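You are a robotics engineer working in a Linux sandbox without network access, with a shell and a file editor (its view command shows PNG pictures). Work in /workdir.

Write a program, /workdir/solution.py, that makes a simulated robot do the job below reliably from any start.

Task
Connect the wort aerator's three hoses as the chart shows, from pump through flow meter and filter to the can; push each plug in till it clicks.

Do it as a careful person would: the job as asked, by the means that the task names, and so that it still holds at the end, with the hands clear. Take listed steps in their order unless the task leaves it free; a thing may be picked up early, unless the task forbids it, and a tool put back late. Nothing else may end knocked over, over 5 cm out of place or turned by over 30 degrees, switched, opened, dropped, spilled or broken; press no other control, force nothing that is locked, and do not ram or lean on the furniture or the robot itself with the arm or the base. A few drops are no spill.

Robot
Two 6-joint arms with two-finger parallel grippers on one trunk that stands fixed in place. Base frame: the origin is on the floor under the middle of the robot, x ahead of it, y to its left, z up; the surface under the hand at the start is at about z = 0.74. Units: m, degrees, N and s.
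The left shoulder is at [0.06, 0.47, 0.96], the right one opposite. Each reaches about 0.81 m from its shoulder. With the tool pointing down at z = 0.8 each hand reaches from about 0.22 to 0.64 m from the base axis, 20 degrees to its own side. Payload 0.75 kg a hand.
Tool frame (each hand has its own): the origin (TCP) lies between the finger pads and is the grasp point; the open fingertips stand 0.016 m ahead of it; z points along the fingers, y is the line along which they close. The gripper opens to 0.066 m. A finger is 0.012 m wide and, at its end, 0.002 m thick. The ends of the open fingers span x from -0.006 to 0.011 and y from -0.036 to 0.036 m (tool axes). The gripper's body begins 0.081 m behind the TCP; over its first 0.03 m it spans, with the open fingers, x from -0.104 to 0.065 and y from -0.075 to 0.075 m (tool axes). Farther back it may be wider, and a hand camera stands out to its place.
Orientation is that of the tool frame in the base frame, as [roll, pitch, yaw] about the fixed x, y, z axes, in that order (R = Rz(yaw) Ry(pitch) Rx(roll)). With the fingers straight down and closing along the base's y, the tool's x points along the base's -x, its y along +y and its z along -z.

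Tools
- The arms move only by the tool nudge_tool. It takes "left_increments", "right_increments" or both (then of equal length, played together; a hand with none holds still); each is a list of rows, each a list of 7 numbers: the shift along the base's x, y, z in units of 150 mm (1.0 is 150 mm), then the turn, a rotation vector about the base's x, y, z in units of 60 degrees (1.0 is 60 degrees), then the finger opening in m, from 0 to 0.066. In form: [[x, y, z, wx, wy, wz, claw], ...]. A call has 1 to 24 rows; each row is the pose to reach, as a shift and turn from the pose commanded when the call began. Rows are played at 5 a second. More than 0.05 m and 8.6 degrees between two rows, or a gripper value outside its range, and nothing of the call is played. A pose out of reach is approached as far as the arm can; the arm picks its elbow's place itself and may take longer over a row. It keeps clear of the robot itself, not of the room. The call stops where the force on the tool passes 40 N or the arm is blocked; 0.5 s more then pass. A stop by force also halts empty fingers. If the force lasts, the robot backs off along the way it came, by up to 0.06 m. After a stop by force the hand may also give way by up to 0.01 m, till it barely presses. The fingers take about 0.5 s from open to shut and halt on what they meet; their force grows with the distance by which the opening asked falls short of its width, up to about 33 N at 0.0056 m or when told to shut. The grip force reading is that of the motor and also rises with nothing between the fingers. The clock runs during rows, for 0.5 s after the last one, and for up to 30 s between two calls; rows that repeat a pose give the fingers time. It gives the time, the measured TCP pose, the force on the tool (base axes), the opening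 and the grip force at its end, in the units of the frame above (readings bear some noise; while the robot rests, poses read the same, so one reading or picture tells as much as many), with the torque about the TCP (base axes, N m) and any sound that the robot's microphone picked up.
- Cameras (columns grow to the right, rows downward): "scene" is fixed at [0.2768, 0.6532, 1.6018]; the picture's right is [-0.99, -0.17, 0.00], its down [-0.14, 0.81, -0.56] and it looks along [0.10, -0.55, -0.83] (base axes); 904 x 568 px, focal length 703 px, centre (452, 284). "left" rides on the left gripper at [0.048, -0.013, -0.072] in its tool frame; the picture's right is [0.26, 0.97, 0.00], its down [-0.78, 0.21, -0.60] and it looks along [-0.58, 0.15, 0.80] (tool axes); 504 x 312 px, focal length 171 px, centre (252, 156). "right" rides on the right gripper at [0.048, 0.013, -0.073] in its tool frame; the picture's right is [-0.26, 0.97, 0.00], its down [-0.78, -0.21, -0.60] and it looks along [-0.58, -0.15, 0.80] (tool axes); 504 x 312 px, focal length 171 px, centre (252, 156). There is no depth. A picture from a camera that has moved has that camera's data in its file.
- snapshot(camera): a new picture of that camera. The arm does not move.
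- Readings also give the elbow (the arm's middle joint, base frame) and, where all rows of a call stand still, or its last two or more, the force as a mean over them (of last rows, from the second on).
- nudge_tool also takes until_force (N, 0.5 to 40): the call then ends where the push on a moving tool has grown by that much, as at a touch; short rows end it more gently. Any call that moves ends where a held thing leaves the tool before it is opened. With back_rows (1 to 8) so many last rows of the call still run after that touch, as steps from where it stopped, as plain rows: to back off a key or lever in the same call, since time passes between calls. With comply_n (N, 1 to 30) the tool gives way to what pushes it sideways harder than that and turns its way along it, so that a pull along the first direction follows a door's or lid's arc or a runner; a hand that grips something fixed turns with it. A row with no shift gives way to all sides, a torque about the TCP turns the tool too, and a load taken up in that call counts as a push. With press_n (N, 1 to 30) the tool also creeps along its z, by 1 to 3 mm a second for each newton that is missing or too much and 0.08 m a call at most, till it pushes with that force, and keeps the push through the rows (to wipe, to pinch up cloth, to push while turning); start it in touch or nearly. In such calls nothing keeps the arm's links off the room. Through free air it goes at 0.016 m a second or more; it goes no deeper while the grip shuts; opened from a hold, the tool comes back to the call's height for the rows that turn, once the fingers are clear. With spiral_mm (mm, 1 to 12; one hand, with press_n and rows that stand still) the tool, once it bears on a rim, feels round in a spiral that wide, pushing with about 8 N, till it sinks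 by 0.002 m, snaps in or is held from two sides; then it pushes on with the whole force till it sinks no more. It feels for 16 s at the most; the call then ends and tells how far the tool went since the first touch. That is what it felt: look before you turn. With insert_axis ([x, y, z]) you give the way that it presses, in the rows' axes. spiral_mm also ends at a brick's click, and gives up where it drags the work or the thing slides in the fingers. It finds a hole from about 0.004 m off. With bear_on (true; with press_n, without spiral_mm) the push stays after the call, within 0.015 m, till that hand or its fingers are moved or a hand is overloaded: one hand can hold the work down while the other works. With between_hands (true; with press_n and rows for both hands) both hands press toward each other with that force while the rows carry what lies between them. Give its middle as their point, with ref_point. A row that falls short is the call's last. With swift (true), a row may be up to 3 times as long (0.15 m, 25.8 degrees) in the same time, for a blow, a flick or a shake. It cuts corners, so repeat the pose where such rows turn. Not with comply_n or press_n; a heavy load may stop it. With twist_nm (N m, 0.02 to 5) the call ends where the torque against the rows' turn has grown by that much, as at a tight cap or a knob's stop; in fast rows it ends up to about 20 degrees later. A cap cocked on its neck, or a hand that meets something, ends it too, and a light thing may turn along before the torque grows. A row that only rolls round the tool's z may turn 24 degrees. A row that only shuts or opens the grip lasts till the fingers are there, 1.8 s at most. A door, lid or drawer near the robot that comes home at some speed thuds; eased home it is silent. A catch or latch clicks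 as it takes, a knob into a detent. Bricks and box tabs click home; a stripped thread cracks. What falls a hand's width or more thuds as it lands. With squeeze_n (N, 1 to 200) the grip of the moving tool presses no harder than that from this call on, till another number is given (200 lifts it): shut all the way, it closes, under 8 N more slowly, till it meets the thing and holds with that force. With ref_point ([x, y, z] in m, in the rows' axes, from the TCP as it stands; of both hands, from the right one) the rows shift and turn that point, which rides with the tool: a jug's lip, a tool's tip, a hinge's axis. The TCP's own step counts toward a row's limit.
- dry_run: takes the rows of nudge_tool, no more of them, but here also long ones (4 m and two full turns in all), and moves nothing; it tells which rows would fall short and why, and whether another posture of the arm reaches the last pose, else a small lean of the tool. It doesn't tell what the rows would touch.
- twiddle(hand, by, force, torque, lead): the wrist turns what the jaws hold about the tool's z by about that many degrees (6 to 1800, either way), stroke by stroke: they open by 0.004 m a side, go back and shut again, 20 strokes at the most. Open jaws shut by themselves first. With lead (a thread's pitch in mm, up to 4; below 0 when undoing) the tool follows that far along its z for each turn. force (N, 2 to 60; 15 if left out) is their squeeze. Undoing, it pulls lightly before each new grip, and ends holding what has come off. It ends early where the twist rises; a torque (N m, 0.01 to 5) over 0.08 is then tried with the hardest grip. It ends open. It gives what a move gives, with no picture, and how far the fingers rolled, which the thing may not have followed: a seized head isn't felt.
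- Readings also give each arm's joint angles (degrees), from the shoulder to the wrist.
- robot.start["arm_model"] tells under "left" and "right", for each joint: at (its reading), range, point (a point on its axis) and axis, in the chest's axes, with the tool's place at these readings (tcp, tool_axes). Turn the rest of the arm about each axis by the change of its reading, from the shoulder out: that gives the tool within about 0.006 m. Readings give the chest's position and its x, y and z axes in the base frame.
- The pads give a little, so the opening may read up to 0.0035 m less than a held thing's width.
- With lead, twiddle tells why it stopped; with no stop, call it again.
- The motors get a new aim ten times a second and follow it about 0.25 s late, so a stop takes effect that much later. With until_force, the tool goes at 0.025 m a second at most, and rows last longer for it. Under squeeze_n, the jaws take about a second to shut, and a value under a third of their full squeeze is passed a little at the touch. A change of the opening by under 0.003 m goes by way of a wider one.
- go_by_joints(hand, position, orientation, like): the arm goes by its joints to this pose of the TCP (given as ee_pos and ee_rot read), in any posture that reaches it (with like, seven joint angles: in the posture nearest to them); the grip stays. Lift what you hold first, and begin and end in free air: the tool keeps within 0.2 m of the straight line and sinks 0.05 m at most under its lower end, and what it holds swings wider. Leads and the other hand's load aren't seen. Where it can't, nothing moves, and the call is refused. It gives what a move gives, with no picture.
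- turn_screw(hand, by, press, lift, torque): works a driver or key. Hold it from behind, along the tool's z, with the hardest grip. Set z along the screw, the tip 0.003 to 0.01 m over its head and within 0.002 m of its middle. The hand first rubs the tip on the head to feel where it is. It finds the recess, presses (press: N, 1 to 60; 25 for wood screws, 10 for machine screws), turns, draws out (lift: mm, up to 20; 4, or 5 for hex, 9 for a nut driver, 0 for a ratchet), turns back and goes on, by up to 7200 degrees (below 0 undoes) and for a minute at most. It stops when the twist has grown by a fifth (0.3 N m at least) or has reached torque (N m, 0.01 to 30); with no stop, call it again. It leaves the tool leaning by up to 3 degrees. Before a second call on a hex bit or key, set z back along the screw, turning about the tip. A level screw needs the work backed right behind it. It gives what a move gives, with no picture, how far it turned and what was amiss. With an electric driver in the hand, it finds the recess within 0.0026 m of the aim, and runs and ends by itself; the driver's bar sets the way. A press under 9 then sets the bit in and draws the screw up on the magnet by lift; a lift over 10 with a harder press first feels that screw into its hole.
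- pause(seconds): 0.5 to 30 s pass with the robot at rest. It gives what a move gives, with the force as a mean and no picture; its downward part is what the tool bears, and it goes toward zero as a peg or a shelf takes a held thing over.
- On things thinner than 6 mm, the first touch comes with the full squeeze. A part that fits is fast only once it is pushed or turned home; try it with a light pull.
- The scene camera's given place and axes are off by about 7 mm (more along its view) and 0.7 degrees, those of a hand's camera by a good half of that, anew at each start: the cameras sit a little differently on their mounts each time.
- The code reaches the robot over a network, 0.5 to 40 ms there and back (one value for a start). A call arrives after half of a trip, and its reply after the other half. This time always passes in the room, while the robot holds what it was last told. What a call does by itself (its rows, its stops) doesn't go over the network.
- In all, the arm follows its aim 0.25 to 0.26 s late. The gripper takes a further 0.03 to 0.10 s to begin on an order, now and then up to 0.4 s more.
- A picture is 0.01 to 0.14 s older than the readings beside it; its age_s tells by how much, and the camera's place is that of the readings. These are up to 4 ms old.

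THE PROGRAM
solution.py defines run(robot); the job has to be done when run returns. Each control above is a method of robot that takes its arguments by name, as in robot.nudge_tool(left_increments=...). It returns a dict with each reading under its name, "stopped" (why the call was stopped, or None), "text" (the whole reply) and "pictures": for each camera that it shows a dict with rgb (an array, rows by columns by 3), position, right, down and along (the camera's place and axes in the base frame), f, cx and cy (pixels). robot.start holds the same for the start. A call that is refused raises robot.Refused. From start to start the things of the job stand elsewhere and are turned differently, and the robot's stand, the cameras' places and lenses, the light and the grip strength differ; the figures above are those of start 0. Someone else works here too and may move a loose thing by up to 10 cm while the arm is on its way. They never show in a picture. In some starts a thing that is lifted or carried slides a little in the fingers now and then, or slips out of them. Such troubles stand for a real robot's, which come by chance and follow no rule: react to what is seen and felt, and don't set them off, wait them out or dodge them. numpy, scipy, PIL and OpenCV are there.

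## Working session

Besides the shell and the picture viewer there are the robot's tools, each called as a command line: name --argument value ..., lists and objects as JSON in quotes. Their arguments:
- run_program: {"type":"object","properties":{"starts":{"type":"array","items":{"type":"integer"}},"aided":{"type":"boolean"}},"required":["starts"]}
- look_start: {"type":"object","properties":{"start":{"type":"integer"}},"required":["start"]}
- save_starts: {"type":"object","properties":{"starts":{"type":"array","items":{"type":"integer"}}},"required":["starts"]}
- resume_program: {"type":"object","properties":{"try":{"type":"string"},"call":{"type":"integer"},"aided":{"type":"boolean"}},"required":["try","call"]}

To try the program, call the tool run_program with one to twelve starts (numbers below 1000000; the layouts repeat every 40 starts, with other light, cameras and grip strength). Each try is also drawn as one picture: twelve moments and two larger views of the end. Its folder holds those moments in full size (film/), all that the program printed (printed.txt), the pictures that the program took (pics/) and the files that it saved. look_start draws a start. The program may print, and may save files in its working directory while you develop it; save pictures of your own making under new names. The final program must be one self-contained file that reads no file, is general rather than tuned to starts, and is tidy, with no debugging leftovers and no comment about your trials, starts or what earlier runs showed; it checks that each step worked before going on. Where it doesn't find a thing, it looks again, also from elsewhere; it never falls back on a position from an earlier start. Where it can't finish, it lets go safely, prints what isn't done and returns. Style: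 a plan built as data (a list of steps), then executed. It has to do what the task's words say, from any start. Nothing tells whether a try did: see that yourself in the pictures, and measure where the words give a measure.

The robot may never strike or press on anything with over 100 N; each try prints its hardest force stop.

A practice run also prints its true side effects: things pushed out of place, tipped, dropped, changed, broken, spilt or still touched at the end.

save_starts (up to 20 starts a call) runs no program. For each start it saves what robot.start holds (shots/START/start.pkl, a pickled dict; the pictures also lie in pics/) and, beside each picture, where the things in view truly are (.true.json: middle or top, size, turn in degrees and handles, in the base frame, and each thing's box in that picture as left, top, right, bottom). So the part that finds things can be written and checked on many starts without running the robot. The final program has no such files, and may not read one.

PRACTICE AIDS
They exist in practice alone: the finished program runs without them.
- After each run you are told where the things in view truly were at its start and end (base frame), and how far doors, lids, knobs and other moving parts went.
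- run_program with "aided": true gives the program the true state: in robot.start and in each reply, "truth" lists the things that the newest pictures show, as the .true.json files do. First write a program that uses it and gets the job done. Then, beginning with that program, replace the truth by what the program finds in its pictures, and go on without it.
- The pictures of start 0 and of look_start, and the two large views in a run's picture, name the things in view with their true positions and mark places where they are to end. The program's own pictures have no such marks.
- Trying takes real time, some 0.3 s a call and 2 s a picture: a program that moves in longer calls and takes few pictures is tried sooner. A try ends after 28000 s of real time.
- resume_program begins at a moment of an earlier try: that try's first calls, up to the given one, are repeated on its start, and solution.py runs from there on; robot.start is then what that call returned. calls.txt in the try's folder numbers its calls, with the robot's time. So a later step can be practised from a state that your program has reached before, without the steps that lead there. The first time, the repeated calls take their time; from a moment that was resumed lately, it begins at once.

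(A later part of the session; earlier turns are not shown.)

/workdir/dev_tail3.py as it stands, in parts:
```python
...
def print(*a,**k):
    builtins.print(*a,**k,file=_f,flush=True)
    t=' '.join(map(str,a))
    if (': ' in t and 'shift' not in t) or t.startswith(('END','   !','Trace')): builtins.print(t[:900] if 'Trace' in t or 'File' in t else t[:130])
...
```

```bash
cd /workdir && sed -n 521,1040p final.py
```

```text
        blocks = self.blocks()
        spare = []
        for outline, margin in zip(hand_outline(opening), (0.003, 0.007)):
            points = pose[0] + outline @ pose[1].T
            beyond = np.maximum(blocks[:, 0] - points[:, None], points[:, None] - blocks[:, 1])
            gaps = np.linalg.norm(np.maximum(beyond, 0), axis=2) + np.minimum(beyond.max(2), 0)
            spare.append(gaps.min() - margin)
        return min(*spare[not fingers:], points[:, 2].min() - BENCH_Z - 0.007)

    def adjust(self, sightings, heels):
        """Fits the sockets' places and the arms' errors to (view, socket, pixel) sightings.

        A socket with no name may be anywhere in the row. Gives the median miss in pixels.
        """
        sockets, arms = list(self.ys), list(heels)
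        if any(sum(view.arm is arm for view, _, _ in sightings) < 6 for arm in arms):
            raise Trouble("too few sockets are in sight")
        places = np.r_[self.face_x, list(self.ys.values())]
        spread = np.r_[np.full(len(places), 0.1), np.tile(Arm.ERROR_SPREAD, len(arms))]
        prior = np.r_[places, np.zeros(len(spread) - len(places))]
        values = np.concatenate([places, *(arm.errors for arm in arms)])
        corners = HEEL + np.outer([1, -1], (WIDE + 0.001) / 2 * Y)

        def misses(values):
            found, ys = [], dict(zip(sockets, values[1:]))
            for arm, errors in zip(arms, np.split(values[len(places):], len(arms))):
                views, names, pixels = zip(*[s for s in sightings if s[0].arm is arm])
                position, axes = arm.true_pose(np.array([view.joints for view in views]), errors)
                mounts = map(np.array, zip(*[view.mount for view in views]))
                offset, lens = corrected_mount(*mounts, errors)
                eyes, cameras = position + np.einsum("nij,nj->ni", axes, offset), axes @ lens
                rays = np.einsum("nij,nj->ni", cameras, [views[0].ray(pixel) for pixel in pixels])
                met = eyes[:, 1] + rays[:, 1] / rays[:, 0] * (values[0] - eyes[:, 0])
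                mouths = [(values[0], ys.get(name, y), SOCKET_Z) for name, y in zip(names, met)]
                in_camera = np.einsum("ni,nij->nj", mouths - eyes, cameras)
                found.append((views[0].pixels(in_camera) - pixels) / 0.25)
                found.append((views[0].pixels((corners - offset[0]) @ lens[0]) - heels[arm]) / 0.6)
            return np.concatenate(found)

        def residuals(values, weights):
            return np.r_[np.ravel(weights[:, None] * misses(values)), (values - prior) / spread]

        for scale in (100, 20, 6, 3, 3):
            weights = 1 / np.hypot(1, np.linalg.norm(misses(values), axis=1) / scale)
            values = least_squares(residuals, values, x_scale=spread, max_nfev=4, args=[weights]).x
        self.face_x, self.ys = values[0], dict(zip(sockets, values[1:]))
        for arm, errors in zip(arms, np.split(values[len(places):], len(arms))):
            arm.errors = errors
        return 0.25 * np.median(np.linalg.norm(misses(values), axis=1))

    def in_row(self, view, pixels, within):
        """(pixel, mouth) of the bores in a view that are at the height of the sockets."""
        view.locate()
        mouths = [(pixel, view.meet(pixel, 0, self.face_x)) for pixel in pixels]
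        return [(pixel, mouth) for pixel, mouth in mouths if abs(mouth[2] - SOCKET_Z) < within]

    def first_sightings(self, looks):
        """Places the sockets that single pictures can name; other sightings stay nameless."""
        seen = []
        for view, pixels in looks:
            bores = self.in_row(view, pixels, 0.008)
            names = name_sockets(view, [mouth for _, mouth in bores])
            seen += [(view, name, pixel, mouth[1]) for name, (pixel, mouth) in zip(names, bores)]
        self.ys = {socket: commonest([y for _, name, _, y in seen if name == socket], 0.05)
                   for _, socket, _, _ in seen if socket}
        return [(view, name if name and abs(y - self.ys[name]) < 0.05 else None, pixel)
                for view, name, pixel, y in seen]

    def all_sightings(self, looks, within):
        """Sightings of the sockets by their places. The one left over is the can's."""
        seen = [(view, pixel, mouth[1])
                for view, pixels in looks for pixel, mouth in self.in_row(view, pixels, within)]
        rest = [y for *_, y in seen if all(abs(y - known) > 0.05 for known in self.ys.values())]
        if rest:
            self.ys.setdefault("can AIR", commonest(rest, 0.01))
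        sightings = [(view, socket, pixel) for view, pixel, y in seen
                     for socket, known in self.ys.items() if abs(y - known) < 2 * within]
        if any(sum(name == socket for _, name, _ in sightings) < 2 for socket in SOCKETS):
            raise Trouble("a socket is not in sight")
        return sightings

    def measure(self, looks, heels):
        """Calibrates the arms on the sockets in (view, pixels) looks, and tells these apart.

        The result is kept only if it is complete and plausible.
        """
        face_x = self.face_x
        with suppress(Trouble):
            self.adjust([(view, None, pixel) for view, pixels in looks for pixel in pixels], heels)
            for view, _ in looks:
                view.locate()
            looks = [(view, find_sockets(view, [self.face_x])) for view, _ in looks]
            self.adjust(self.first_sightings(looks), heels)
            self.adjust(self.all_sightings(looks, 0.008), heels)
            if (self.adjust(self.all_sightings(looks, 0.004), heels) < 0.6
                    and np.diff(sorted(self.ys.values())).min() > 0.06
                    and all(np.all(abs(arm.errors) < 5 * Arm.ERROR_SPREAD) for arm in heels)):
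                return True
        self.face_x, self.ys = face_x, {}
        for arm in heels:
            arm.errors = np.zeros_like(arm.errors)
        return False


# ---------------------------------------------------------------- plugs and hoses

@dataclass
class Plug:
    colour: str
    centre: np.ndarray
    axis: np.ndarray

    def moved(self, pose):
        return Plug(self.colour, pose[0] + pose[1] @ self.centre, pose[1] @ self.axis)

    def tail_shows(self, view, colour, length):
        """How well a colour shows on a length of hose right behind the plug."""
        points = self.centre - np.linspace(0.025, 0.025 + length, 12)[None, :, None] * self.axis
        return view.sample(view.hues[colour], points).mean()

    def colour_lead(self, view, colours):
        """By how much its own colour prevails behind it. Hoses that run on past it count little."""
        fan = np.array([level(heading_of(self.axis) + swing) for swing in np.linspace(-80, 80, 61)])
        around = self.centre - 0.025 * self.axis + np.linspace(0.015, 0.035, 5)[:, None, None] * fan
        shown = {colour: self.tail_shows(view, colour, 0.018)
                 * (1 - 0.75 * view.sample(view.hues[colour], around).max(1).mean())
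                 for colour in colours}
        return shown.pop(self.colour) - max(shown.values(), default=0)


def plug_candidates(view, colour, xs, ys):
    """White bars with a hose of one colour at one end, on a part of the bench, the best first."""
    step, ways = 0.002, np.exp(1j * np.radians(np.arange(0, 360, 10)))
    points = grid(np.arange(*xs, step), np.arange(*ys, step), LYING_Z)
    covered = view.sample(view.covered(colour), points)
    white, hue = (view.sample(image, points) for image in (view.white, view.hues[colour]))
    white, hue = (np.maximum(image, 0.7 * covered * ndimage.maximum_filter(image, 5))
                  for image in (white, hue))
    blob = cv2.GaussianBlur(white, (0, 0), 2)
    cells = np.flatnonzero((blob > 0.35) & (blob - cv2.blur(white, (25, 25)) > 0.15)
                           & (ndimage.maximum_filter(hue, 30) > 0.5))
    if not len(cells):
        return []

    def mean(image, start, end, across):
        offsets = np.add.outer(np.linspace(start, end, 6), 1j * np.array(across)).ravel()
        offsets = np.round(np.outer(ways, offsets) / step)
        offsets = (offsets.real * image.shape[1] + offsets.imag).astype(int)
        return image.take(cells[:, None, None] + offsets, mode="clip").mean(2)

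    bar = (mean(white, -0.016, 0.01, [-0.005, 0, 0.005])
           - mean(white, -0.018, 0.018, [-0.017, 0.017])
           - 0.3 * mean(white, 0.027, 0.034, [-0.004, 0.004]))
    tail = mean(hue, -0.042, -0.026, [-0.0012, 0.0012]) - mean(hue, -0.042, -0.026, [-0.01, 0.01])
    scores = np.maximum(bar, 0) * np.sqrt(np.maximum(tail, 0))
    best = np.bincount(cells, scores.max(1), white.size).reshape(white.shape)
    plugs = []
    for index in np.argsort(-cv2.GaussianBlur(best, (0, 0), 1).ravel()[cells]):
        score, centre = scores[index], points.reshape(-1, 3)[cells[index]]
        if score.max() > 0.45 and all(distance(centre, plug.centre) >= 0.03 for plug in plugs):
            heading = np.angle(np.maximum(score - 0.7 * score.max(), 0) @ ways, deg=True)
            plugs.append(Plug(colour, centre, level(heading)))
    return plugs


def find_plugs(view, colours, xs, ys):
    """The plugs of some colours that lie on a part of the bench."""
    plugs = [fit_lying(view, plug)
             for colour in colours for plug in plug_candidates(view, colour, xs, ys)]
    plugs = [plug for plug in plugs if plug and plug.colour_lead(view, colours) > 0.1]
    plugs.sort(key=lambda plug: -plug.colour_lead(view, colours))
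    return [plug for rank, plug in enumerate(plugs)
            if all(distance(plug.centre, better.centre) > 0.013 for better in plugs[:rank])]


def depth_inside(view, plug, part, pixels):
    """How many pixels deep each of some pixels lies within the outline of a part of a plug."""
    first = unit(np.cross(plug.axis, view.position - plug.centre))
    angles = np.linspace(0, 2 * np.pi, 24, endpoint=False)
    ring = np.outer(np.cos(angles), first) + np.outer(np.sin(angles), np.cross(plug.axis, first))
    rims = view.project(np.concatenate([plug.centre + along * plug.axis + radius * ring
                                        for along, radius in part]))
    edges = ConvexHull(rims).equations
    return -(pixels @ edges[:, :2].T + edges[:, 2]).max(1)


def fit_lying(view, plug):
    """Fits a lying plug's outline to the picture; None if it is outside of it."""
    offsets, spread = np.zeros(3), np.array([0.003, 0.003, 0.15])
    images = (view.white, view.hues[plug.colour], 1 - 0.8 * view.covered(plug.colour))
    reach = int(8 + 0.06 * view.focal / distance(view.position, plug.centre))

    def placed(values):
        return replace(plug, centre=plug.centre + np.r_[values[:2], 0],
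                       axis=turn(values[2] * Z) @ plug.axis)

    def misses(values):
        barrel, sleeve, nipple = (expit(depth_inside(view, placed(values), part, pixels) / blur)
                                  for part in (BARREL, SLEEVE, NIPPLE))
        body = (barrel + (1 - barrel) * nipple * white) * (1 - sleeve)
        return np.r_[bare * (body - white), bare * (sleeve - hue) * (1 - hue * (1 - sleeve)),
                     0.5 * values / spread]

    for blur in (2.5, 1.2, 0.7):
        guess = placed(offsets)
        pixels = np.mgrid[-reach:reach, -reach:reach].reshape(2, -1).T
        pixels = pixels + np.round(view.project(guess.centre))
        depth = np.maximum(*(depth_inside(view, guess, part, pixels) for part in (BARREL, SLEEVE)))
        in_picture = np.all((pixels >= 0) & (pixels < view.white.shape[::-1]), axis=1)
        pixels = pixels[in_picture & (depth > -3 * blur)]
        if len(pixels) < 30:
            return None
        blurred = (cv2.GaussianBlur(image, (0, 0), 1.4 * blur - 0.6) for image in images)
        white, hue, bare = (sample(image, pixels[:, None])[:, 0] for image in blurred)
        offsets = least_squares(misses, offsets, x_scale=spread, max_nfev=8, xtol=1e-3, ftol=1e-3).x
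    return placed(offsets)


def edge_scores(view, colour, centres, axes, edges, reach):
    """For each edge and each of many placings of a plug, how well the picture shows it there."""
    aside = np.cross(axes, view.position - centres)
    aside /= np.linalg.norm(aside, axis=1, keepdims=True)
    scores = []
    for places, radius, angles, _, inside in edges:
        along, angle = (g.reshape(-1, 1) for g in np.meshgrid(places, np.radians(angles)))
        outward = np.cross(aside, axes)[:, None] * np.cos(angle) + aside[:, None] * np.sin(angle)
        rim = centres[:, None] + along * axes[:, None] + radius * outward
        pixels = view.project(rim)
        across = view.project(rim + 1e-4 * outward) - pixels
        across *= reach / np.linalg.norm(across, axis=2, keepdims=True)
        image = view.tint if inside == "white" else view.logs
        step = sample(image, pixels - across) - sample(image, pixels + across)
        if inside == "white":
            strength = np.maximum(-step, 0) / 0.06
        elif inside == "hose":
            red, blue = unit(HUES[colour])
            strength = np.maximum(step @ [red, -red - blue, blue], 0) / 0.6
        else:
            strength = np.sqrt(step.mean(2) ** 2 + 48 * step.var(2)) / 0.4
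        scores.append(np.mean(strength / (strength + 1), axis=1))
    return np.array(scores)


def match_plug(view, plug, sideways, edges, search):
    """Finds a plug near where it is expected: slid along, up or sideways, and tipped.

    For these four, `search` holds how far to look, in how many steps, and what is likely.
    Gives the plug, and how well each of the edges shows.
    """
    up, best = np.cross(plug.axis, sideways), np.zeros(4)
    *coarse, spread = search
    for half, counts, reach in ((*coarse, 1.8),
                                ((0.0024, 0.0012, 0.0009, 0.05), (9, 9, 7, 7), 1.3),
                                ((0.001, 0.0005, 0.0003, 0.02), (7, 7, 5, 7), 1.1)):
        offsets = best + list(product(*map(np.linspace, -np.array(half), half, counts)))
        axes = np.cos(offsets[:, 3:]) * plug.axis + np.sin(offsets[:, 3:]) * up
        slid = offsets[:, :3] @ [plug.axis, up, sideways]
        centres = plug.centre + slid + 0.004 * (axes - plug.axis)
        scores = edge_scores(view, plug.colour, centres, axes, edges, reach)
        index = np.argmax([edge[3] for edge in edges] @ scores
                          - 0.016 * np.hypot(1, offsets / spread).sum(1))
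        best = offsets[index]
    return Plug(plug.colour, centres[index], axes[index]), scores[:, index]


def trace_hose(views, plug, length):
    """Points a centimetre apart on the hose behind a plug, as far as it can be followed."""
    trail, heading, misses = [plug.centre - 0.03 * plug.axis], heading_of(-plug.axis), 0
    swings = np.arange(-30, 31, 3.0)
    while len(trail) < length / 0.01 and misses < 4:
        ways = np.array([level(heading + swing) for swing in swings])
        start = np.r_[trail[-1][:2], BENCH_Z + 0.004]
        points = start + ways[:, None] * np.linspace(0.005, 0.02, 6)[:, None]
        seen = np.max([view.sample(view.hues[plug.colour], points) for view in views], 0).mean(1)
        misses = 0 if seen.max() > 0.3 else misses + 1
        if not misses:
            heading += np.average(swings, weights=np.maximum(seen - 0.8 * seen.max(), 0))
        trail.append(start + 0.01 * level(heading))
    return np.array(trail[:len(trail) - misses])


def hose_points(view, colour, xs, ys):
    points = grid(np.arange(*xs, 0.002), np.arange(*ys, 0.002), BENCH_Z + 0.004)
    return points[view.sample(view.hues[colour], points) > 0.7]


def expected_arc(start, end):
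    """Where a hose comes to lie with its plugs at two points: bowed out toward the robot."""
    bow = 0.4 * np.sqrt(max(HOSE_LENGTH ** 2 - distance(start, end) ** 2, 0))
    angles = np.linspace(0, np.pi, 60)[:, None]
    arc = (start + end) / 2 + (start - end) / 2 * np.cos(angles) - bow * np.sin(angles) * X
    return arc * [1, 1, 0] + LYING_Z * Z


def whole_arc(hose, anchors):
    """Adds the hidden stretches to the visible points of a hose that is plugged in."""
    if len(anchors) < 2:
        return hose
    hub = np.r_[np.mean(anchors, axis=0)[:2] - [0.03, 0], BENCH_Z + 0.004]
    spokes = np.array(sorted((hub - hose[hose[:, 0] < hub[0]]) @ [1, 1j, 0], key=np.angle))
    if not len(spokes):
        return hose
    angles = np.arange(*np.angle(spokes[[0, -1]]).clip(-1.3, 1.3), 0.02)
    arc = np.interp(angles, np.angle(spokes), abs(spokes)) * np.exp(1j * angles)
    return np.r_[hose, hub - np.outer(arc.real, X) - np.outer(arc.imag, Y)]


def hidden_plug(colour, hose, side, edge_x):
    """Where an unseen plug would be: past where its hose leaves the bench, else to one side."""
    end = hose[np.argsort(side * hose[:, 1] + (hose[:, 0] < edge_x + 0.01))[-5]]
    nearby = hose[np.linalg.norm(hose - end, axis=1) < 0.03]
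    axis = unit(end - nearby.mean(0) + 1e-6 * side * Y)
    return Plug(colour, np.r_[end[:2], LYING_Z] + 0.03 * axis, axis)


@dataclass
class Sighting:
    """A loose plug as seen in some views, and the points around it that other things take up."""
    views: list
    plug: Plug
    loose: np.ndarray  # hoses and plugs that give way
    fast: np.ndarray  # hoses that are plugged in
    coming: tuple = ()  # where hoses are going to lie

    def room_at(self, point):
        """How far other things are from a point, up to what the fingers need."""
        return min(least_distance(np.vstack([self.loose, self.fast, *self.coming]), point), 0.045)


def is_clear(points, middle, heading, behind, ahead, aside):
    along, across = np.array([level(heading), level(heading + 90)]) @ (points - middle).T
    return not np.any((-behind < along) & (along < ahead) & (abs(across) < aside))


def crosses(points, start, end):
    return not is_clear(points, start, heading_of(end - start), 0, distance(start, end), 0.006)


@dataclass
class Grip:
    """A way to take hold of a plug that lies on the bench, by its barrel or by its hose."""
    arm: Arm
    plug: Plug
    point: np.ndarray
    radius: float
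    heading: float
    tilt: float
    roll: float
    opening: float

    @property
    def lead(self):
        return distance(self.point, self.plug.centre)

    def pose(self, raised=0.0):
        """The pose with the shut fingertips on the bench, or raised from there along the way in."""
        axes = tool_axes(self.heading, self.tilt, self.roll)
        down = tool_axes(self.heading, 0, self.roll)[:, 2]
        position = self.point - axes @ (HEEL + TOE) / 2
        corners = [corner + side * (self.radius + 0.001) * Y
                   for corner in (HEEL, FINGERTIP, TOE) for side in (1, -1)]
        lowest = position[2] + np.min(corners @ axes[2])
        return position + down * (BENCH_Z + raised - lowest) / down[2], axes

    def landing(self, opening):
        """The pose with the lower fingertip on the bench while the fingers are still apart."""
        return self.pose((opening / 2 - self.radius - 0.001) * abs(np.sin(np.radians(self.roll))))

    def at(self, place):
        """The same grip with the plug at another place."""
        swing = heading_of(place.axis) - heading_of(self.plug.axis)
        point = place.centre + turn(np.radians(swing) * Z) @ (self.point - self.plug.centre)
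        return replace(self, plug=place, point=point, heading=self.heading + swing)

    def shifted(self, lengths, heading, swings):
        """The same grip after straight moves around a heading. On a long lead the plug trails."""
        for length, swing in product(lengths, swings):
            point = self.point + length * level(heading + swing)
            ahead = self.plug.centre - (point if self.lead > STIFF_LEAD else self.point)
            centre = point + self.lead * unit(ahead)
            yield replace(self, point=point, plug=replace(self.plug, centre=centre))

    def avoids(self, points, margin=0.0):
        """Whether the open fingers come down clear of some points on the bench."""
        lean = (0.012 + 2 * margin) * np.sin(np.radians(self.tilt))
        return is_clear(points, self.point, self.heading, 0.011 + margin + max(lean, 0),
                        0.011 + margin - min(lean, 0), self.opening / 2 + 0.003 + margin)


def barrel_grips(arm, plug, swings, rolls, tilts, along=-0.0035):
    """Grips on a plug's barrel, the straightest first. Shutting the fingers lines the plug up."""
    point = plug.centre + along * plug.axis
    for swing, roll, tilt in sorted(product(swings, rolls, tilts),
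                                    key=lambda angles: np.hypot(angles[0] / 12, angles[1] / 9)):
        heading = heading_of(plug.axis) + swing
        lined_up = Plug(plug.colour, point - along * level(heading), level(heading))
        for play in (0.014, 0.007):
            yield Grip(arm, lined_up, point, PLUG_RADIUS, heading, tilt, roll,
                       2 * PLUG_RADIUS + play + 0.0004 * abs(swing))


def hose_grips(arms, sighting):
    """Grips on the hose behind a plug, the nearest to the plug first."""
    trail = trace_hose(sighting.views, sighting.plug, 0.26)
    for ahead, point, behind in zip(trail[::2], trail[1::2], trail[2::2]):
        for arm, roll, tilt, swing in product(arms, (0, 12, -12, 24, -24, 36, -36), (10, 28, -15),
                                              (0, 20, -20, 180)):
            yield Grip(arm, sighting.plug, point, HOSE_RADIUS, heading_of(ahead - behind) + swing,
                       tilt, roll, 0.024)


# ---------------------------------------------------------------- the job

class Job:
    # Views of the row: (distance from it, offset along it, height), then heading and tilt.
    SURVEY = (((0.17, 0.25, 0.16), 0, 38), ((0.12, 0.21, 0.11), 25, 32),
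              ((0.12, 0.20, 0.10), -15, 48), ((0.17, 0.09, 0.15), 0, 28),
              ((0.12, 0.06, 0.11), 0, 42))
    SECOND_SURVEY = (((0.15, 0.36, 0.13), 0, 45), ((0.14, 0.28, 0.10), 0, 50),
                     ((0.14, 0.14, 0.10), 0, 50), ((0.16, 0.0, 0.12), -15, 45))
    # Views of the bench: places as above, then tilt.
    SCAN = (((0.24, 0.24, 0.32), 8), ((0.17, 0.11, 0.23), 15), ((0.17, 0.36, 0.21), 20),
            ((0.25, 0.09, 0.21), 0), ((0.25, 0.29, 0.21), 0), ((0.15, 0.24, 0.14), 25))
    # What is asked of a move: among how many of the best grips and places, and the room after it.
    GOOD_MOVES = (30, 12, 0.028), (30, None, 0.028), (30, None, 0.02), (None, None, 0.028)
    POOR_MOVES = (None, None, 0.012), (None, None, 0)
    # How `match_plug` searches for a plug in the fingers, and for one in a socket.
    IN_FINGERS = (0.009, 0.006, 0, 0.42), (13, 21, 1, 33), (0.003, 0.001, 0.0004, 0.06)
    IN_SOCKET = (0.009, 0, 0.002, 0), (19, 1, 5, 1), (0.02, 0.0002, 0.001, 0.01)

    def __init__(self, robot):
        self.left, self.right = self.arms = Arm(robot, "left"), Arm(robot, "right")
        self.rig = Rig()
        self.hoses = {}  # the colour of the hose for each socket
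        self.tried = {socket: [] for socket in SOCKETS}  # where its plug has been reached for
        self.laid = {socket: [] for socket in SOCKETS}  # where its plug has been moved to
        self.allowed_gap = dict.fromkeys(SOCKETS, -np.inf)  # how far out its plug may seem to stand

    # ------------------------------------------------------------ getting about

    def other(self, arm):
        return self.right if arm is self.left else self.left

    def arm_for(self, socket):
        return self.left if self.rig.ys[socket] > self.rig.middle else self.right

    def free(self, arm, pose, opening=None):
        """Whether a pose is within reach and clear of the devices."""
        return arm.ease(pose) > 0 and self.rig.clearance(pose, opening or arm.span) > 0

    def travel(self, arm, goal, step=0.04, rest=2):
        """Goes to a pose by the first of several ways that keeps off the devices."""
        start = arm.pose

        def drawn_back(pose):
            return np.r_[min(pose[0][0], self.rig.face_x - 0.11), pose[0][1:]], pose[1]

        middle = (drawn_back(start)[0] + drawn_back(goal)[0]) / 2
        turned = arm.path(start, goal)
        upright = (middle + 0.02 * Z, tool_axes(tool_angles(turned[len(turned) // 2][1])[0], 0))
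        inward = ((upright[0] + [0.3, arm.side * 0.25, middle[2]]) / 2, upright[1])
        ways = [[], [drawn_back(goal)], [drawn_back(start)], [drawn_back(start), drawn_back(goal)]]
        ways += [way for via in (upright, inward)
                 for way in ([via], [drawn_back(start), via, drawn_back(goal)])]
        ease = min(0, arm.ease(start), arm.ease(goal)) - 2
        room = min(0.005, *(self.rig.clearance(p, arm.span) for p in (start, goal))) - 0.002
        for way in ways:
            stops = [start, *way, goal]
            if all(arm.ease(pose) > ease and self.rig.clearance(pose, arm.span) > room
                   for leg in zip(stops, stops[1:]) for pose in arm.path(*leg, step=0.02)):
                for via in way:
                    arm.move(via, step, rest=0)
                return arm.move(goal, step, rest)
        raise Trouble(f"the {arm.name} arm has no clear way")

    def park(self, arm):
        home = np.array([0.22, arm.side * 0.38, 1.03])
        if np.linalg.norm(arm.pose[0] - home) > 0.04:
            self.travel(arm, (home, tool_axes(0, 0)), rest=0)

    def use(self, arm):
        """Gets the other arm out of the way."""
        self.park(self.other(arm))

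    def look_from(self, arm, position, heading, tilt):
        """A picture from a place, with the hand rolled as the wrist needs; None if out of reach."""
        for roll in (0, 10, -10, 20, -20, 30):
            pose = np.array(position), tool_axes(arm.side * heading, tilt, arm.side * roll)
            if arm.ease(pose) > 8 and self.free(arm, pose):
                self.use(arm)
                self.travel(arm, pose)
                return arm.look()
        return None

    # ------------------------------------------------------------ the survey

    def find_row(self):
        """Roughly, the distance of the row of sockets and the middle of it."""
        mouths, looks = [], []
        for x, y, z, tilt in ((0.29, 0.2, 0.98, 32), (0.3, 0.3, 0.92, 42), (0.32, 0.12, 0.92, 42)):
            for arm in self.arms:
                view = self.look_from(arm, (x, arm.side * y, z), 0, tilt)
                if view:
                    looks.append((view, find_sockets(view, np.arange(*ROW_RANGE, 0.05))))
                    mouths += [view.meet(pixel, 2, SOCKET_Z) for pixel in looks[-1][1]]
            face_x = np.median([m[0] for m in mouths] or [0])
            ys = [m[1] for m in mouths if abs(m[0] - face_x) < 0.05]
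            if len(ys) >= 5 and np.ptp(ys) > 0.35:
                return face_x, (max(ys) + min(ys)) / 2, looks
        raise Trouble("the sockets are not in sight")

    def survey(self):
        """Locates and names the six sockets, from further places if the first do not do."""
        for arm in self.arms:
            arm.grip(WIDE)
        self.rig.face_x, middle, looks = self.find_row()
        face_xs = self.rig.face_x + np.array([-0.025, 0, 0.025])
        for places in (self.SURVEY, self.SECOND_SURVEY):
            for arm in self.arms[::-1]:
                for (back, offset, height), heading, tilt in places:
```

```bash
cd /workdir && sed -n 1041,1581p final.py
```

```text
                    place = (self.rig.face_x - back, middle + arm.side * offset, BENCH_Z + height)
                    view = self.look_from(arm, place, heading, tilt)
                    if view:
                        looks.append((view, find_sockets(view, face_xs)))
            heels = {arm: find_heels([view for view, _ in looks if view.arm is arm])
                     for arm in self.arms}
            if self.rig.measure(looks, heels):
                return True
        raise Trouble("the six sockets could not all be made out")

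    # ------------------------------------------------------------ finding plugs

    @property
    def bench(self):
        """The x and y ranges in which the hoses may lie."""
        ys = self.rig.ys.values()
        return (0.1, self.rig.face_x + 0.07), (min(ys) - 0.3, max(ys) + 0.33)

    def loose_plugs(self, view):
        colours = [colour for colour in HUES if len(self.rig.anchors(colour)) < 2]
        seats = [view.meet(view.project(self.rig.seat(socket)), 2, LYING_Z)
                 for socket in self.rig.seated]
        return [plug for plug in find_plugs(view, colours, *self.bench)
                if all(distance(plug.centre, seat) > 0.025 for seat in seats)]

    def sighting(self, view, plugs, own):
        """One of the plugs in a view, with the other plugs and hoses as things in the way."""
        outline = grid(np.linspace(-0.02, 0.02, 9), (-0.007, 0, 0.007), 0).reshape(-1, 3)
        loose = [plug.centre + outline @ [plug.axis, np.cross(Z, plug.axis), Z]
                 for plug in plugs if distance(plug.centre, own.centre) > 0.012]
        fast = [self.rig.seat(socket) - np.outer(np.arange(0, 0.07, 0.005), X)
                for socket in self.rig.seated]
        for colour in HUES.keys() - {own.colour}:
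            anchors = self.rig.anchors(colour)
            kind = fast if anchors else loose
            kind.append(whole_arc(hose_points(view, colour, *self.bench), anchors))
        nothing = np.zeros((0, 3))
        return Sighting([view], own, np.vstack([nothing, *loose]), np.vstack([nothing, *fast]))

    def scan(self, arm):
        """Yields views of an arm's half of the bench, each from another place, with their plugs."""
        for (back, offset, height), tilt in self.SCAN:
            arm.grip(WIDE)
            view = self.look_from(arm, (self.rig.face_x - back, self.rig.middle + arm.side * offset,
                                        BENCH_Z + height), 0, tilt)
            if view:
                yield view, self.loose_plugs(view)

    def arcs_before(self, socket):
        """Where the hoses lie that the chart has ahead of the one for a socket."""
        return [expected_arc(*map(self.rig.seat, link))
                for link in CHART[:CHART_ORDER.index(socket) // 2]]

    def choose_hoses(self):
        """Gives the hoses to the links so that few plugs get hemmed in by those that go first."""
        plugs = [plug for arm in self.arms for _, seen in islice(self.scan(arm), 1) for plug in seen
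                 if arm.side * (plug.centre[1] - self.rig.middle) > 0]

        def hindrance(plug, socket):
            back = self.rig.face_x - plug.centre[0]
            gaps = [least_distance(arc, plug.centre) for arc in self.arcs_before(socket)]
            return sum(np.interp(gap, (0.015, 0.045), (1, 0)) + 0.7 * (back < 0.05 and gap < 0.12)
                       - 0.5 * back for gap in gaps)

        def cost(colours):
            return sum(hindrance(plug, CHART[colours.index(plug.colour)][0]) for plug in plugs)

        for link, colour in zip(CHART, min(permutations(HUES), key=cost)):
            self.hoses.update(dict.fromkeys(link, colour))
        return True

    def search(self, socket):
        """Sights the loose plug of a socket's hose that is nearest to it; None if none shows."""
        arm, colour, found = self.arm_for(socket), self.hoses[socket], []
        for scout in (arm, self.other(arm)):
            for view, plugs in self.scan(scout):
                found += [(view, plugs, plug) for plug in plugs if plug.colour == colour]
                if found:
                    view, plugs, plug = max(found, key=lambda f: arm.side * f[2].centre[1])
                    on_this_side = arm.side * (plug.centre[1] - self.rig.middle) > 0
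                    if on_this_side or scout is not arm or self.rig.anchors(colour):
                        return self.sighting(view, plugs, plug)
        return None

    def look_again(self, arm, sighting):
        """Brings a sighting up to date with a close look."""
        view, sought = arm.look(), sighting.plug
        plugs = self.loose_plugs(view)
        same = [plug for plug in plugs
                if plug.colour == sought.colour and distance(plug.centre, sought.centre) < 0.15]
        if not same:
            raise Trouble(f"the {sought.colour} plug is no longer where it was")
        now = self.sighting(view, plugs, min(same, key=lambda p: distance(p.centre, sought.centre)))
        farther = np.linalg.norm(sighting.loose - now.plug.centre, axis=1) > 0.04
        sighting.views, sighting.plug = now.views, now.plug
        sighting.loose = np.r_[sighting.loose[farther], now.loose]

    def look_across(self, sighting):
        """Adds the other arm's view, for what the fingers or the picture's edge have hidden."""
        for view, plugs in islice(self.scan(self.other(sighting.views[0].arm)), 1):
            now = self.sighting(view, plugs, sighting.plug)
            sighting.views.append(view)
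            sighting.loose = np.r_[sighting.loose, now.loose]
            sighting.fast = np.r_[sighting.fast, now.fast]

    # ------------------------------------------------------------ taking hold

    def lifted(self, pose, height):
        """A pose at some height, and away from the sockets and the bench's edge."""
        x = np.clip(pose[0][0], self.rig.face_x - SAFE_DEPTH + 0.03, self.rig.face_x - 0.08)
        return np.r_[x, pose[0][1], height], pose[1]

    def possible(self, grip):
        """Whether the hand gets down to a grip and away without touching the robot or a device."""
        position, axes = grip.pose()
        return ((position + axes @ PALM)[0] > PLATFORM_X
                and all(self.free(grip.arm, grip.pose(up), grip.opening) for up in (0, 0.025, 0.05))
                and grip.arm.ease(self.lifted((position, axes), SHIFT_Z)) > -3)

    def tries_at(self, socket, point):
        return sum(distance(point, tried) < 0.015 for tried in self.tried[socket])

    def working_grip(self, socket, sighting, crowded):
        """A grip with which the plug can be pushed home; once only if loose things crowd it."""
        grips = barrel_grips(self.arm_for(socket), sighting.plug,
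                             range(-32, 33, 8), range(-18, 19, 6), [GRIP_TILT])
        tries = self.tries_at(socket, sighting.plug.centre)
        crowded = crowded and not tries
        return next((grip for grip in grips
                     if tries < 2 and grip.avoids(sighting.fast, 0.005)
                     and (grip.avoids(sighting.loose) or crowded and grip.opening < 0.03)
                     and self.possible(grip)), None)

    def hover(self, grip):
        """Brings the open fingers over a grip."""
        arm = grip.arm
        self.use(arm)
        position, axes = grip.pose(0.05)
        above = position + 0.04 * Z, axes
        arm.opening = grip.opening
        if distance(arm.pose[0], position) > 0.04 and self.free(arm, above, grip.opening):
            self.travel(arm, above, rest=0)
        self.travel(arm, (position, axes))

    def take(self, grip):
        """Goes down from over a grip, shuts the fingers and checks that they hold."""
        arm = grip.arm
        arm.load, arm.opening = grip, grip.opening
        arm.settle(grip.pose(0.02), 0.0012, tries=3)
        if arm.touch_down(grip.landing(grip.opening)) > 0.0065:
            raise Trouble(f"the {arm.name} fingers came down on something")
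        if abs(grip.roll) > 10:  # a rolled hand has to sink further as its fingers close
            for opening in np.arange(grip.opening - 0.007, 2 * grip.radius + 0.003, -0.007):
                arm.grip(opening, GENTLE_SQUEEZES[0])
                arm.touch_down(grip.landing(opening))
        arm.shut_on(grip.radius)
        held = grip.plug.moved(inverted(arm.pose))
        arm.held = Plug(held.colour, held.centre * [1, 0, 1], unit(held.axis * [1, 0, 1]))

    def lift(self, arm, height):
        """Takes what is held to safety at a low height first, and then up."""
        pose = arm.pose
        inward = self.lifted(pose, height)[0][0] - pose[0][0]
        if abs(inward) > 0.02:
            rise = 0.015 if inward < 0 else 0.03
            self.travel(arm, self.lifted(pose, pose[0][2] + rise), step=0.015, rest=0)
        self.travel(arm, self.lifted(pose, height), step=0.025, rest=0)

    def set_down(self, grip):
        self.travel(grip.arm, grip.pose(0.05), step=0.025, rest=1)
        grip.arm.move(grip.pose(0.004), step=0.02, rest=1, touching=True)
        self.let_go(grip.arm)

    def let_go(self, arm):
        """Opens the fingers and draws them off upward."""
        arm.grip(arm.opening or min(arm.width + 0.012, WIDE))
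        arm.held = arm.load = None
        position, axes = arm.pose
        away = -finger_direction(axes) - 0.2 * axes[:, 2]
        arm.move((position + 0.025 * away, axes), step=0.02, rest=0)
        arm.move((position + 0.045 * away + 0.02 * Z, axes), rest=0)

    # ------------------------------------------------------------ moving a plug to a better place

    def free_places(self, socket, sighting):
        """Places where the arm for a socket easily picks its plug up, the handiest first.

        A move toward the bench's edge counts against a place if it sweeps other hoses along,
        and so does having laid the plug there before: its hose may spring back from there.
        Places far toward the other arm are for handing the plug over.
        """
        arm, plug, places = self.arm_for(socket), sighting.plug, []
        least = min(0.03 + 0.012 * len(self.tried[socket]), 0.09)
        anchors = self.rig.anchors(plug.colour)
        sweeps = np.any(sighting.loose[:, 0] < plug.centre[0])
        for back, aside, heading in product(np.arange(0.07, 0.2, 0.02),
                                            np.arange(-0.34, 0.23, 0.02), (0, 25, 50, 75)):
            centre = np.r_[self.rig.mouth(socket)[:2] + [-back, arm.side * aside], LYING_Z]
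            place = Plug(plug.colour, centre, level(arm.side * heading))
            grips = islice(barrel_grips(arm, place, [0], [0, 10, -10], [GRIP_TILT]), 0, None, 2)
            if (distance(centre, plug.centre) > least and back + 0.08 * place.axis[0] < SAFE_DEPTH
                    and all(distance(centre, anchor) < HOSE_LENGTH - 0.13 for anchor in anchors)
                    and any(arm.ease(grip.pose()) > 6 and self.possible(grip) for grip in grips)):
                room = sighting.room_at(centre - 0.01 * place.axis)
                way = distance(centre, plug.centre) + 0.08 * distance(place.axis, plug.axis)
                outward = max(plug.centre[0] - centre[0], 0)
                again = sum(distance(centre, earlier) < 0.06 for earlier in self.laid[socket])
                places.append((way + 2.5 * sweeps * outward - 8 * room + 0.1 * again
                               + 0.2 * (aside < -0.09), place))
        return [place for _, place in sorted(places, key=lambda p: p[0])]

    def rough_grips(self, socket, sighting, seen):
        """Any grips on a plug or on its hose that will do to move it, the most promising first."""
        def drawbacks(grip):
            return (self.tries_at(socket, grip.point)
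                    + 12 * distance(grip.point, sighting.plug.centre)
                    + 0.5 * (not grip.avoids(sighting.fast, 0.008))
                    + 3 * (not grip.avoids(sighting.fast, 0.002))
                    + 1.2 * (not grip.avoids(sighting.loose)))

        arms = sorted(self.arms, key=lambda arm: distance(arm.shoulder, sighting.plug.centre))
        grips = [grip for grip in hose_grips(arms, sighting) if grip.avoids(sighting.fast, 0.002)]
        for arm, along in product(arms, (-0.0035, 0.005) if seen else ()):
            grips += barrel_grips(arm, sighting.plug, (0, 15, -15, 30, -30), (0, 12, -12, 24, -24),
                                  (10, 28, -15), along)
        return sorted(filter(self.possible, grips), key=drawbacks)

    def hose_moves(self, grip, sighting, places, pulls):
        """Carries a plug by its hose; one that is under a plugged-in hose is pushed or pulled out.

        The fingers never cross a plugged-in hose: it would be lifted and wrap round them.
        """
        plug, ahead = grip.plug, heading_of(grip.plug.centre - grip.point)
        if crosses(sighting.fast, grip.point, plug.centre + PLUG_SHOULDER * plug.axis):
            moves = grip.shifted([0.045] if grip.lead < STIFF_LEAD else [], ahead, (0, 15, -15))
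        else:
            moves = map(grip.at, places if grip.lead < 0.11 else [])
        pulled = (laid for laid in grip.shifted(pulls, ahead + 180, (0, 25, -25, 50, -50))
                  if all(distance(laid.point, anchor) < max(distance(grip.point, anchor) + 0.02,
                                                            HOSE_LENGTH - 0.12 - 1.3 * grip.lead)
                         for anchor in self.rig.anchors(plug.colour)))
        return (laid for laid in chain(moves, pulled)
                if not crosses(sighting.fast, grip.point, laid.point))

    def well_placed(self, laid, sighting, room):
        """Whether a plug would have room round it, and the slack of its hose stay on the bench."""
        plug, limit = laid.plug, self.rig.face_x - SAFE_DEPTH
        return (plug.centre[0] < self.rig.face_x - 0.055 and sighting.room_at(plug.centre) >= room
                and laid.point[0] - 0.07 * plug.axis[0] > limit
                and all(expected_arc(anchor, plug.centre)[:, 0].min() > limit - 0.015
                        for anchor in self.rig.anchors(plug.colour)))

    def moves(self, grip, sighting, places, pulls, room):
        """Where a grip may put its load down: well placed with some room, if that is asked.

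        Fingers that may have a plugged-in hose between them go only a little way aside.
        """
        if grip.radius == HOSE_RADIUS:
            moves = self.hose_moves(grip, sighting, places, pulls)
        elif grip.avoids(sighting.fast, 0.002):
            moves = map(grip.at, places)
        else:
            moves = grip.shifted([0.055], 0, (90, -90, 112, -112, 60, -60, 30, -30))
        return (laid for laid in moves
                if laid.point[0] > min(self.rig.face_x - SAFE_DEPTH, grip.point[0])
                and (not room or self.well_placed(laid, sighting, room)) and self.possible(laid))

    def best_move(self, socket, sighting, demands, seen):
        """A grip and where to put it down, under the first of some demands that can be met."""
        grips = self.rough_grips(socket, sighting, seen)
        places = self.free_places(socket, sighting) if seen else []
        pulls = [0.08, 0.12] if seen else [0.24, 0.2, 0.16, 0.12, 0.08]
        for best_grips, best_places, room in demands:
            for grip in grips[:best_grips]:
                for laid in self.moves(grip, sighting, places[:best_places], pulls, room):
                    return grip, laid
        return None, None

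    def shift(self, socket, sighting, demands, seen=True):
        """Moves a plug that cannot be picked up properly where it lies, if there is a way."""
        grip, laid = self.best_move(socket, sighting, demands, seen)
        if grip:
            self.tried[socket].append(grip.point)
            self.hover(grip)
            self.take(grip)
            self.lift(grip.arm, SHIFT_Z)
            self.set_down(laid)
            self.laid[socket].append(laid.plug.centre)
        return bool(grip)

    def draw_out(self, socket):
        """Pulls at the hose of a plug that is out of sight or reach, where most of it shows."""
        colour, edge_x = self.hoses[socket], self.rig.face_x - BENCH_DEPTH
        looks = [(hose_points(view, colour, (edge_x, self.rig.face_x), self.bench[1]), view, plugs)
                 for arm in self.arms for view, plugs in islice(self.scan(arm), 1)]
        if all(len(hose) < 100 for hose, _, _ in looks):
            raise Trouble(f"the {colour} hose is not in sight")
        hose, view, plugs = max(looks, key=lambda look: len(look[0]))
        plug = hidden_plug(colour, hose, self.arm_for(socket).side, edge_x)
        if not self.shift(socket, self.sighting(view, plugs, plug), self.POOR_MOVES, seen=False):
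            self.tried[socket].append(plug.centre)
            raise Trouble(f"the {colour} plug lies where neither hand can take it")

    def take_up(self, socket, sighting, crowded):
        """Lifts a plug in a working grip, after a close look; tells whether there was one."""
        grip = self.working_grip(socket, sighting, crowded)
        for _ in range(3):
            if not grip:
                break
            try:
                self.hover(grip)
                self.look_again(grip.arm, sighting)
            except Trouble:
                self.tried[socket].append(grip.point)
                raise
            planned, grip = grip, self.working_grip(socket, sighting, crowded)
            if grip and distance(grip.point, planned.point) < 0.02:
                self.tried[socket].append(grip.point)
                self.take(grip)
                self.lift(grip.arm, CARRY_Z)
                return True
        return False

    def pick_up(self, socket):
        """Takes up the plug for a socket, or else moves it; tells whether it is held."""
        sighting = self.search(socket)
        if sighting:
            if self.take_up(socket, sighting, crowded=len(self.tried[socket]) >= 3):
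                return True
            self.look_across(sighting)
            if self.shift(socket, sighting, self.GOOD_MOVES):
                return False
            if self.take_up(socket, sighting, crowded=True):
                return True
            if self.shift(socket, sighting, self.POOR_MOVES):
                return False
        self.draw_out(socket)
        return False

    # ------------------------------------------------------------ plugging in

    def aim(self, arm, socket):
        """The hand's pose with its plug home in a socket, rolled as wrist and devices allow."""
        tilt = np.degrees(np.arctan2(arm.held.axis[2], -arm.held.axis[0]))
        tip, poses = arm.held.centre + PLUG_TIP * arm.held.axis, []
        for extra, roll in product((0, 2, -2, 4), range(-35, 36, 5)):
            axes = tool_axes(0, tilt + extra, roll)
            position = self.rig.seat(socket) + PLUG_TIP * X - axes @ tip
            ease = min(arm.ease((position - back * X, axes)) for back in (0, 0.05, 0.11))
            room = self.rig.clearance((position, axes), arm.width, fingers=False)
            if ease > 0 and room > -0.003:
                merit = min(ease, 14) + 1000 * min(room, 0.004) - 0.15 * abs(roll) - 2 * abs(extra)
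                poses.append((merit, (position, axes)))
        if not poses:
            raise Trouble(f"the plug sits askew in the {arm.name} fingers")
        return max(poses, key=lambda p: p[0])[1]

    def measure_held(self, arm, socket):
        """Looks, in front of a socket, at how the plug sits in the fingers: it may have slid."""
        position, axes = self.aim(arm, socket)
        _, tilt, roll = tool_angles(axes)
        gate = position + [-0.11, 0, 0.005], tool_axes(0, tilt - 8, roll)
        if distance(arm.pose[0][1:], position[1:]) > 0.03:
            self.travel(arm, (np.r_[gate[0][:2], CARRY_Z], gate[1]), step=0.025, rest=0)
        arm.move(gate, step=0.025)
        view = arm.look()
        seen, shown = match_plug(view, arm.held.moved(view.hand), view.hand[1][:, 1],
                                 (*REAR_EDGES, FRONT_EDGE), self.IN_FINGERS)
        if shown[0] < 0.2 or seen.tail_shows(view, seen.colour, 0.008) < 0.5:
            raise Trouble(f"the plug does not show in the {arm.name} fingers")
        arm.held = seen.moved(inverted(view.hand))

    def press(self, arm, socket, seated):
        """Pushes the held plug ever harder, and lightly after its click; tells if it went in."""
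        position, axes = seated
        arm.sounds.clear()
        with suppress(Trouble):
            if arm.pose[0][0] < position[0] - 0.012:
                arm.move((position - 0.010 * X, axes), step=0.005, rest=1, touching=True, push=0.3)
            for force in (1.5, 3, 4.5, 6, 7.5):
                clicked, ahead = "snap" in arm.sounds, np.r_[arm.pose[0][0] + 0.004, position[1:]]
                arm.move((ahead, axes), step=0.01, touching=True, push=2 if clicked else force)
                short = position - arm.pose[0]
                on_rim = force >= 3 and short[0] > 0.0105
                astray = short[0] < -0.008 or np.linalg.norm(short[1:]) > 0.006
                if clicked or on_rim or astray:
                    break
        entered = "snap" in arm.sounds or arm.pose[0][0] > position[0] - 0.007
        if entered:
            self.rig.seated[socket], arm.held = arm.held.colour, None
            arm.move(arm.pose, step=0.02, rest=1, touching=True)
        if "snap" in arm.sounds:
            self.allowed_gap[socket] = 0.004
        return entered

    def insert(self, socket):
        """Tries the likeliest places of the socket's bore in turn until the held plug goes in."""
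        arm = self.arm_for(socket)
        offsets = grid(0, *[np.arange(-0.006, 0.0061, 0.0005)] * 2).reshape(-1, 3)
        catches = np.linalg.norm(offsets[:, None] - offsets, axis=2) < 0.0018
        chance = np.exp(-np.sum(offsets ** 2, axis=1) / (2 * 0.002 ** 2))
        for _ in range(7):
            self.measure_held(arm, socket)
            position, axes = self.aim(arm, socket)
            target = position + offsets[np.argmax(catches @ chance)]
            arm.move((target - 0.05 * X, axes), step=0.025)
            for back in (0.03, 0.021, 0.0185, 0.016):
                arm.move((target - back * X, axes), step=0.02, rest=1)
                if back < 0.03 and distance(arm.pose[0][1:], target[1:]) < 0.001:
                    break
            tried = (arm.pose[0] - position) * [0, 1, 1]
            if self.press(arm, socket, (target, axes)):
                return self.let_go(arm)
            chance *= 1 - 0.7 * np.exp(-(np.linalg.norm(offsets - tried, axis=1) / 0.002) ** 4)
            drawn_back = np.r_[position[0] - 0.04, arm.pose[0][1:]]
            arm.move((drawn_back, axes), step=0.02, rest=1, touching=True)
        raise Trouble("the plug does not find the bore")

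    def gap(self, socket):
        """How far the plug in a socket is seen to stand out from its seat."""
        arm, seat = self.arm_for(socket), self.rig.seat(socket)
        expected = Plug(self.rig.seated[socket], seat - 0.005 * X, X)
        for back, height, tilt in ((0.035, 0.07, 27), (0.05, 0.085, 32), (0.08, 0.06, 40)):
            view = self.look_from(arm, seat + [-back, 0, height], 0, tilt)
            if view:
                seen, shown = match_plug(view, expected, Y, REAR_EDGES, self.IN_SOCKET)
                if shown[0] > 0.25 and shown[3] > 0.35:
                    return seat[0] - seen.centre[0] - 0.0007
        del self.rig.seated[socket]
        self.allowed_gap[socket] = -np.inf
        raise Trouble("no plug shows in the socket")

    def push_on(self, socket, gap):
        """Takes a fresh hold of a plug that is not all the way in, and pushes again."""
        arm = self.arm_for(socket)
        plug = Plug(self.rig.seated[socket], LYING_Z * Z, X)
        straight = next(barrel_grips(arm, plug, [0], [0], [GRIP_TILT]))
        arm.grip(straight.opening)
        arm.held = straight.plug.moved(inverted(straight.pose()))
        position, axes = self.aim(arm, socket)
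        start, down = position - gap * X, finger_direction(axes)
        self.travel(arm, (start - 0.05 * down, axes))
        arm.settle((start - 0.02 * down, axes), 0.001, tries=3)
        arm.settle((start, axes), 0.0008)
        arm.shut_on(PLUG_RADIUS)
        self.allowed_gap[socket] = 0.0012
        self.press(arm, socket, (position, axes))
        self.let_go(arm)

    # ------------------------------------------------------------ steps

    def make_way(self, link):
        """Moves a later hose's plug from where another hose will lie; tells if none lies so."""
        for socket in sorted(CHART_ORDER[CHART_ORDER.index(link[1]) + 1:], key=self.rig.ys.get):
            coming = self.arcs_before(socket)[CHART.index(link):]
            sighting = len(self.tried[socket]) < 2 and self.search(socket)
            if sighting and least_distance(np.vstack(coming), sighting.plug.centre) < 0.028:
                sighting.coming = coming
                self.look_across(sighting)
                if self.shift(socket, sighting, self.GOOD_MOVES):
                    return False
        return True

    def connect(self, socket):
        """Does the next thing that a socket needs; tells whether its plug is seen to be home."""
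        if socket not in self.rig.seated:
            if not self.pick_up(socket):
                return False
            self.insert(socket)
        gap = self.gap(socket)
        if gap > self.allowed_gap[socket]:
            self.push_on(socket, gap)
            return False
        self.allowed_gap[socket] = min(self.allowed_gap[socket], max(gap, -0.001) + 0.0012)
        return True

    def recover(self):
        """Puts back whatever is carried and takes the hands off the bench."""
        for arm in self.arms:
            with suppress(Trouble):
                if arm.held and arm.load and arm.width > 0.002:
                    self.lift(arm, max(arm.pose[0][2], SHIFT_Z))
                    self.set_down(arm.load)
            with suppress(Trouble):
                if not arm.opening or arm.pose[0][2] < CARRY_Z:
                    self.let_go(arm)

    def withdraw(self):
        for arm in self.arms:
            self.park(arm)
        return True


# ---------------------------------------------------------------- the plan

@dataclass
class Step:
    """Something to get done: `action` is tried again until it reports success."""
    name: str
    action: object
    arguments: tuple = ()
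    tries: int = 3


PLAN = [
    Step("find the sockets", Job.survey),
    Step("choose a hose for each link", Job.choose_hoses),
    *(step for link in CHART for step in (
        Step("make way for the hose from {} to {}".format(*link), Job.make_way, (link,), 10),
        Step(f"plug into {link[0]}", Job.connect, (link[0],), 20),
        Step(f"plug into {link[1]}", Job.connect, (link[1],), 20))),
    *(Step(f"check {socket} again", Job.connect, (socket,), 12) for socket in CHART_ORDER),
    Step("take the hands away", Job.withdraw),
]


def carry_out(job, step):
    """Gives up after the step's tries, or when one and the same trouble keeps coming."""
    troubles = Counter()
    for _ in range(step.tries):
        try:
            if step.action(job, *step.arguments):
                return True
            troubles.clear()
        except Trouble as trouble:
            print(f"{step.name}: {trouble}")
            job.recover()
            troubles[str(trouble)] += 1
            if troubles[str(trouble)] == 6:
                break
    return False


def run(robot):
    job = Job(robot)
    for number, step in enumerate(PLAN):
        if not carry_out(job, step):
            carry_out(job, PLAN[-1])
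            print("Not done:", "; ".join(left.name for left in PLAN[number:-1] or [step]))
            return
    print("All six plugs are home.")
```

```bash
cd /workdir && ls runs/057_start189/pics | head -30; python - <<'E'
import cv2,glob,numpy as np,json
ims=[]
for s in (179,185,186,187,189,190,192,194,196,200,201,202):
    fs=sorted(glob.glob(f'runs/057_start{s}/pics/*.png'))
    fs=[f for f in fs if 'scene' not in f]
    print(s,[f.split('/')[-1] for f in fs[:6]])
E
```

```text
000_left.json
000_left.png
000_right.json
000_right.png
000_scene.json
000_scene.png
003_left.json
003_left.png
007_right.json
007_right.png
010_right.json
010_right.png
012_right.json
012_right.png
015_right.json
015_right.png
017_right.json
017_right.png
019_right.json
019_right.png
023_left.json
023_left.png
026_left.json
026_left.png
028_left.json
028_left.png
031_left.json
031_left.png
033_left.json
033_left.png
179 ['000_left.png', '000_right.png', '003_left.png', '007_right.png', '010_right.png', '012_right.png']
185 ['000_left.png', '000_right.png', '004_left.png', '008_right.png', '010_right.png', '013_right.png']
186 ['000_left.png', '000_right.png', '003_left.png', '007_right.png', '010_right.png', '012_right.png']
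187 ['000_left.png', '000_right.png', '004_left.png', '008_right.png', '010_right.png', '013_right.png']
189 ['000_left.png', '000_right.png', '003_left.png', '007_right.png', '010_right.png', '012_right.png']
190 ['000_left.png', '000_right.png', '004_left.png', '008_right.png', '010_right.png', '013_right.png']
192 ['000_left.png', '000_right.png', '004_left.png', '008_right.png', '010_right.png', '013_right.png']
194 ['000_left.png', '000_right.png', '004_left.png', '008_right.png', '010_right.png', '013_right.png']
196 ['000_left.png', '000_right.png', '004_left.png', '008_right.png', '010_right.png', '013_right.png']
200 ['000_left.png', '000_right.png', '004_left.png', '008_right.png', '010_right.png', '013_right.png']
201 ['000_left.png', '000_right.png', '004_left.png', '008_right.png', '010_right.png', '013_right.png']
202 ['000_left.png', '000_right.png', '004_left.png', '008_right.png', '010_right.png', '013_right.png']
```

```bash
cd /workdir && python - <<'E'
import cv2,glob,numpy as np,json
ims=[]
for s in (179,185,186,187,189,190,192,194,196,200,201,202):
    fs=sorted(glob.glob(f'runs/057_start{s}/pics/*.png'))
    fs=[f for f in fs if 'scene' not in f]
    ims.append(cv2.imread(fs[2])[:170])
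rows=[np.hstack(ims[i:i+3]) for i in range(0,12,3)]
cv2.imwrite('view/a.png',np.vstack(rows))
E
```

```text
(no output)
```

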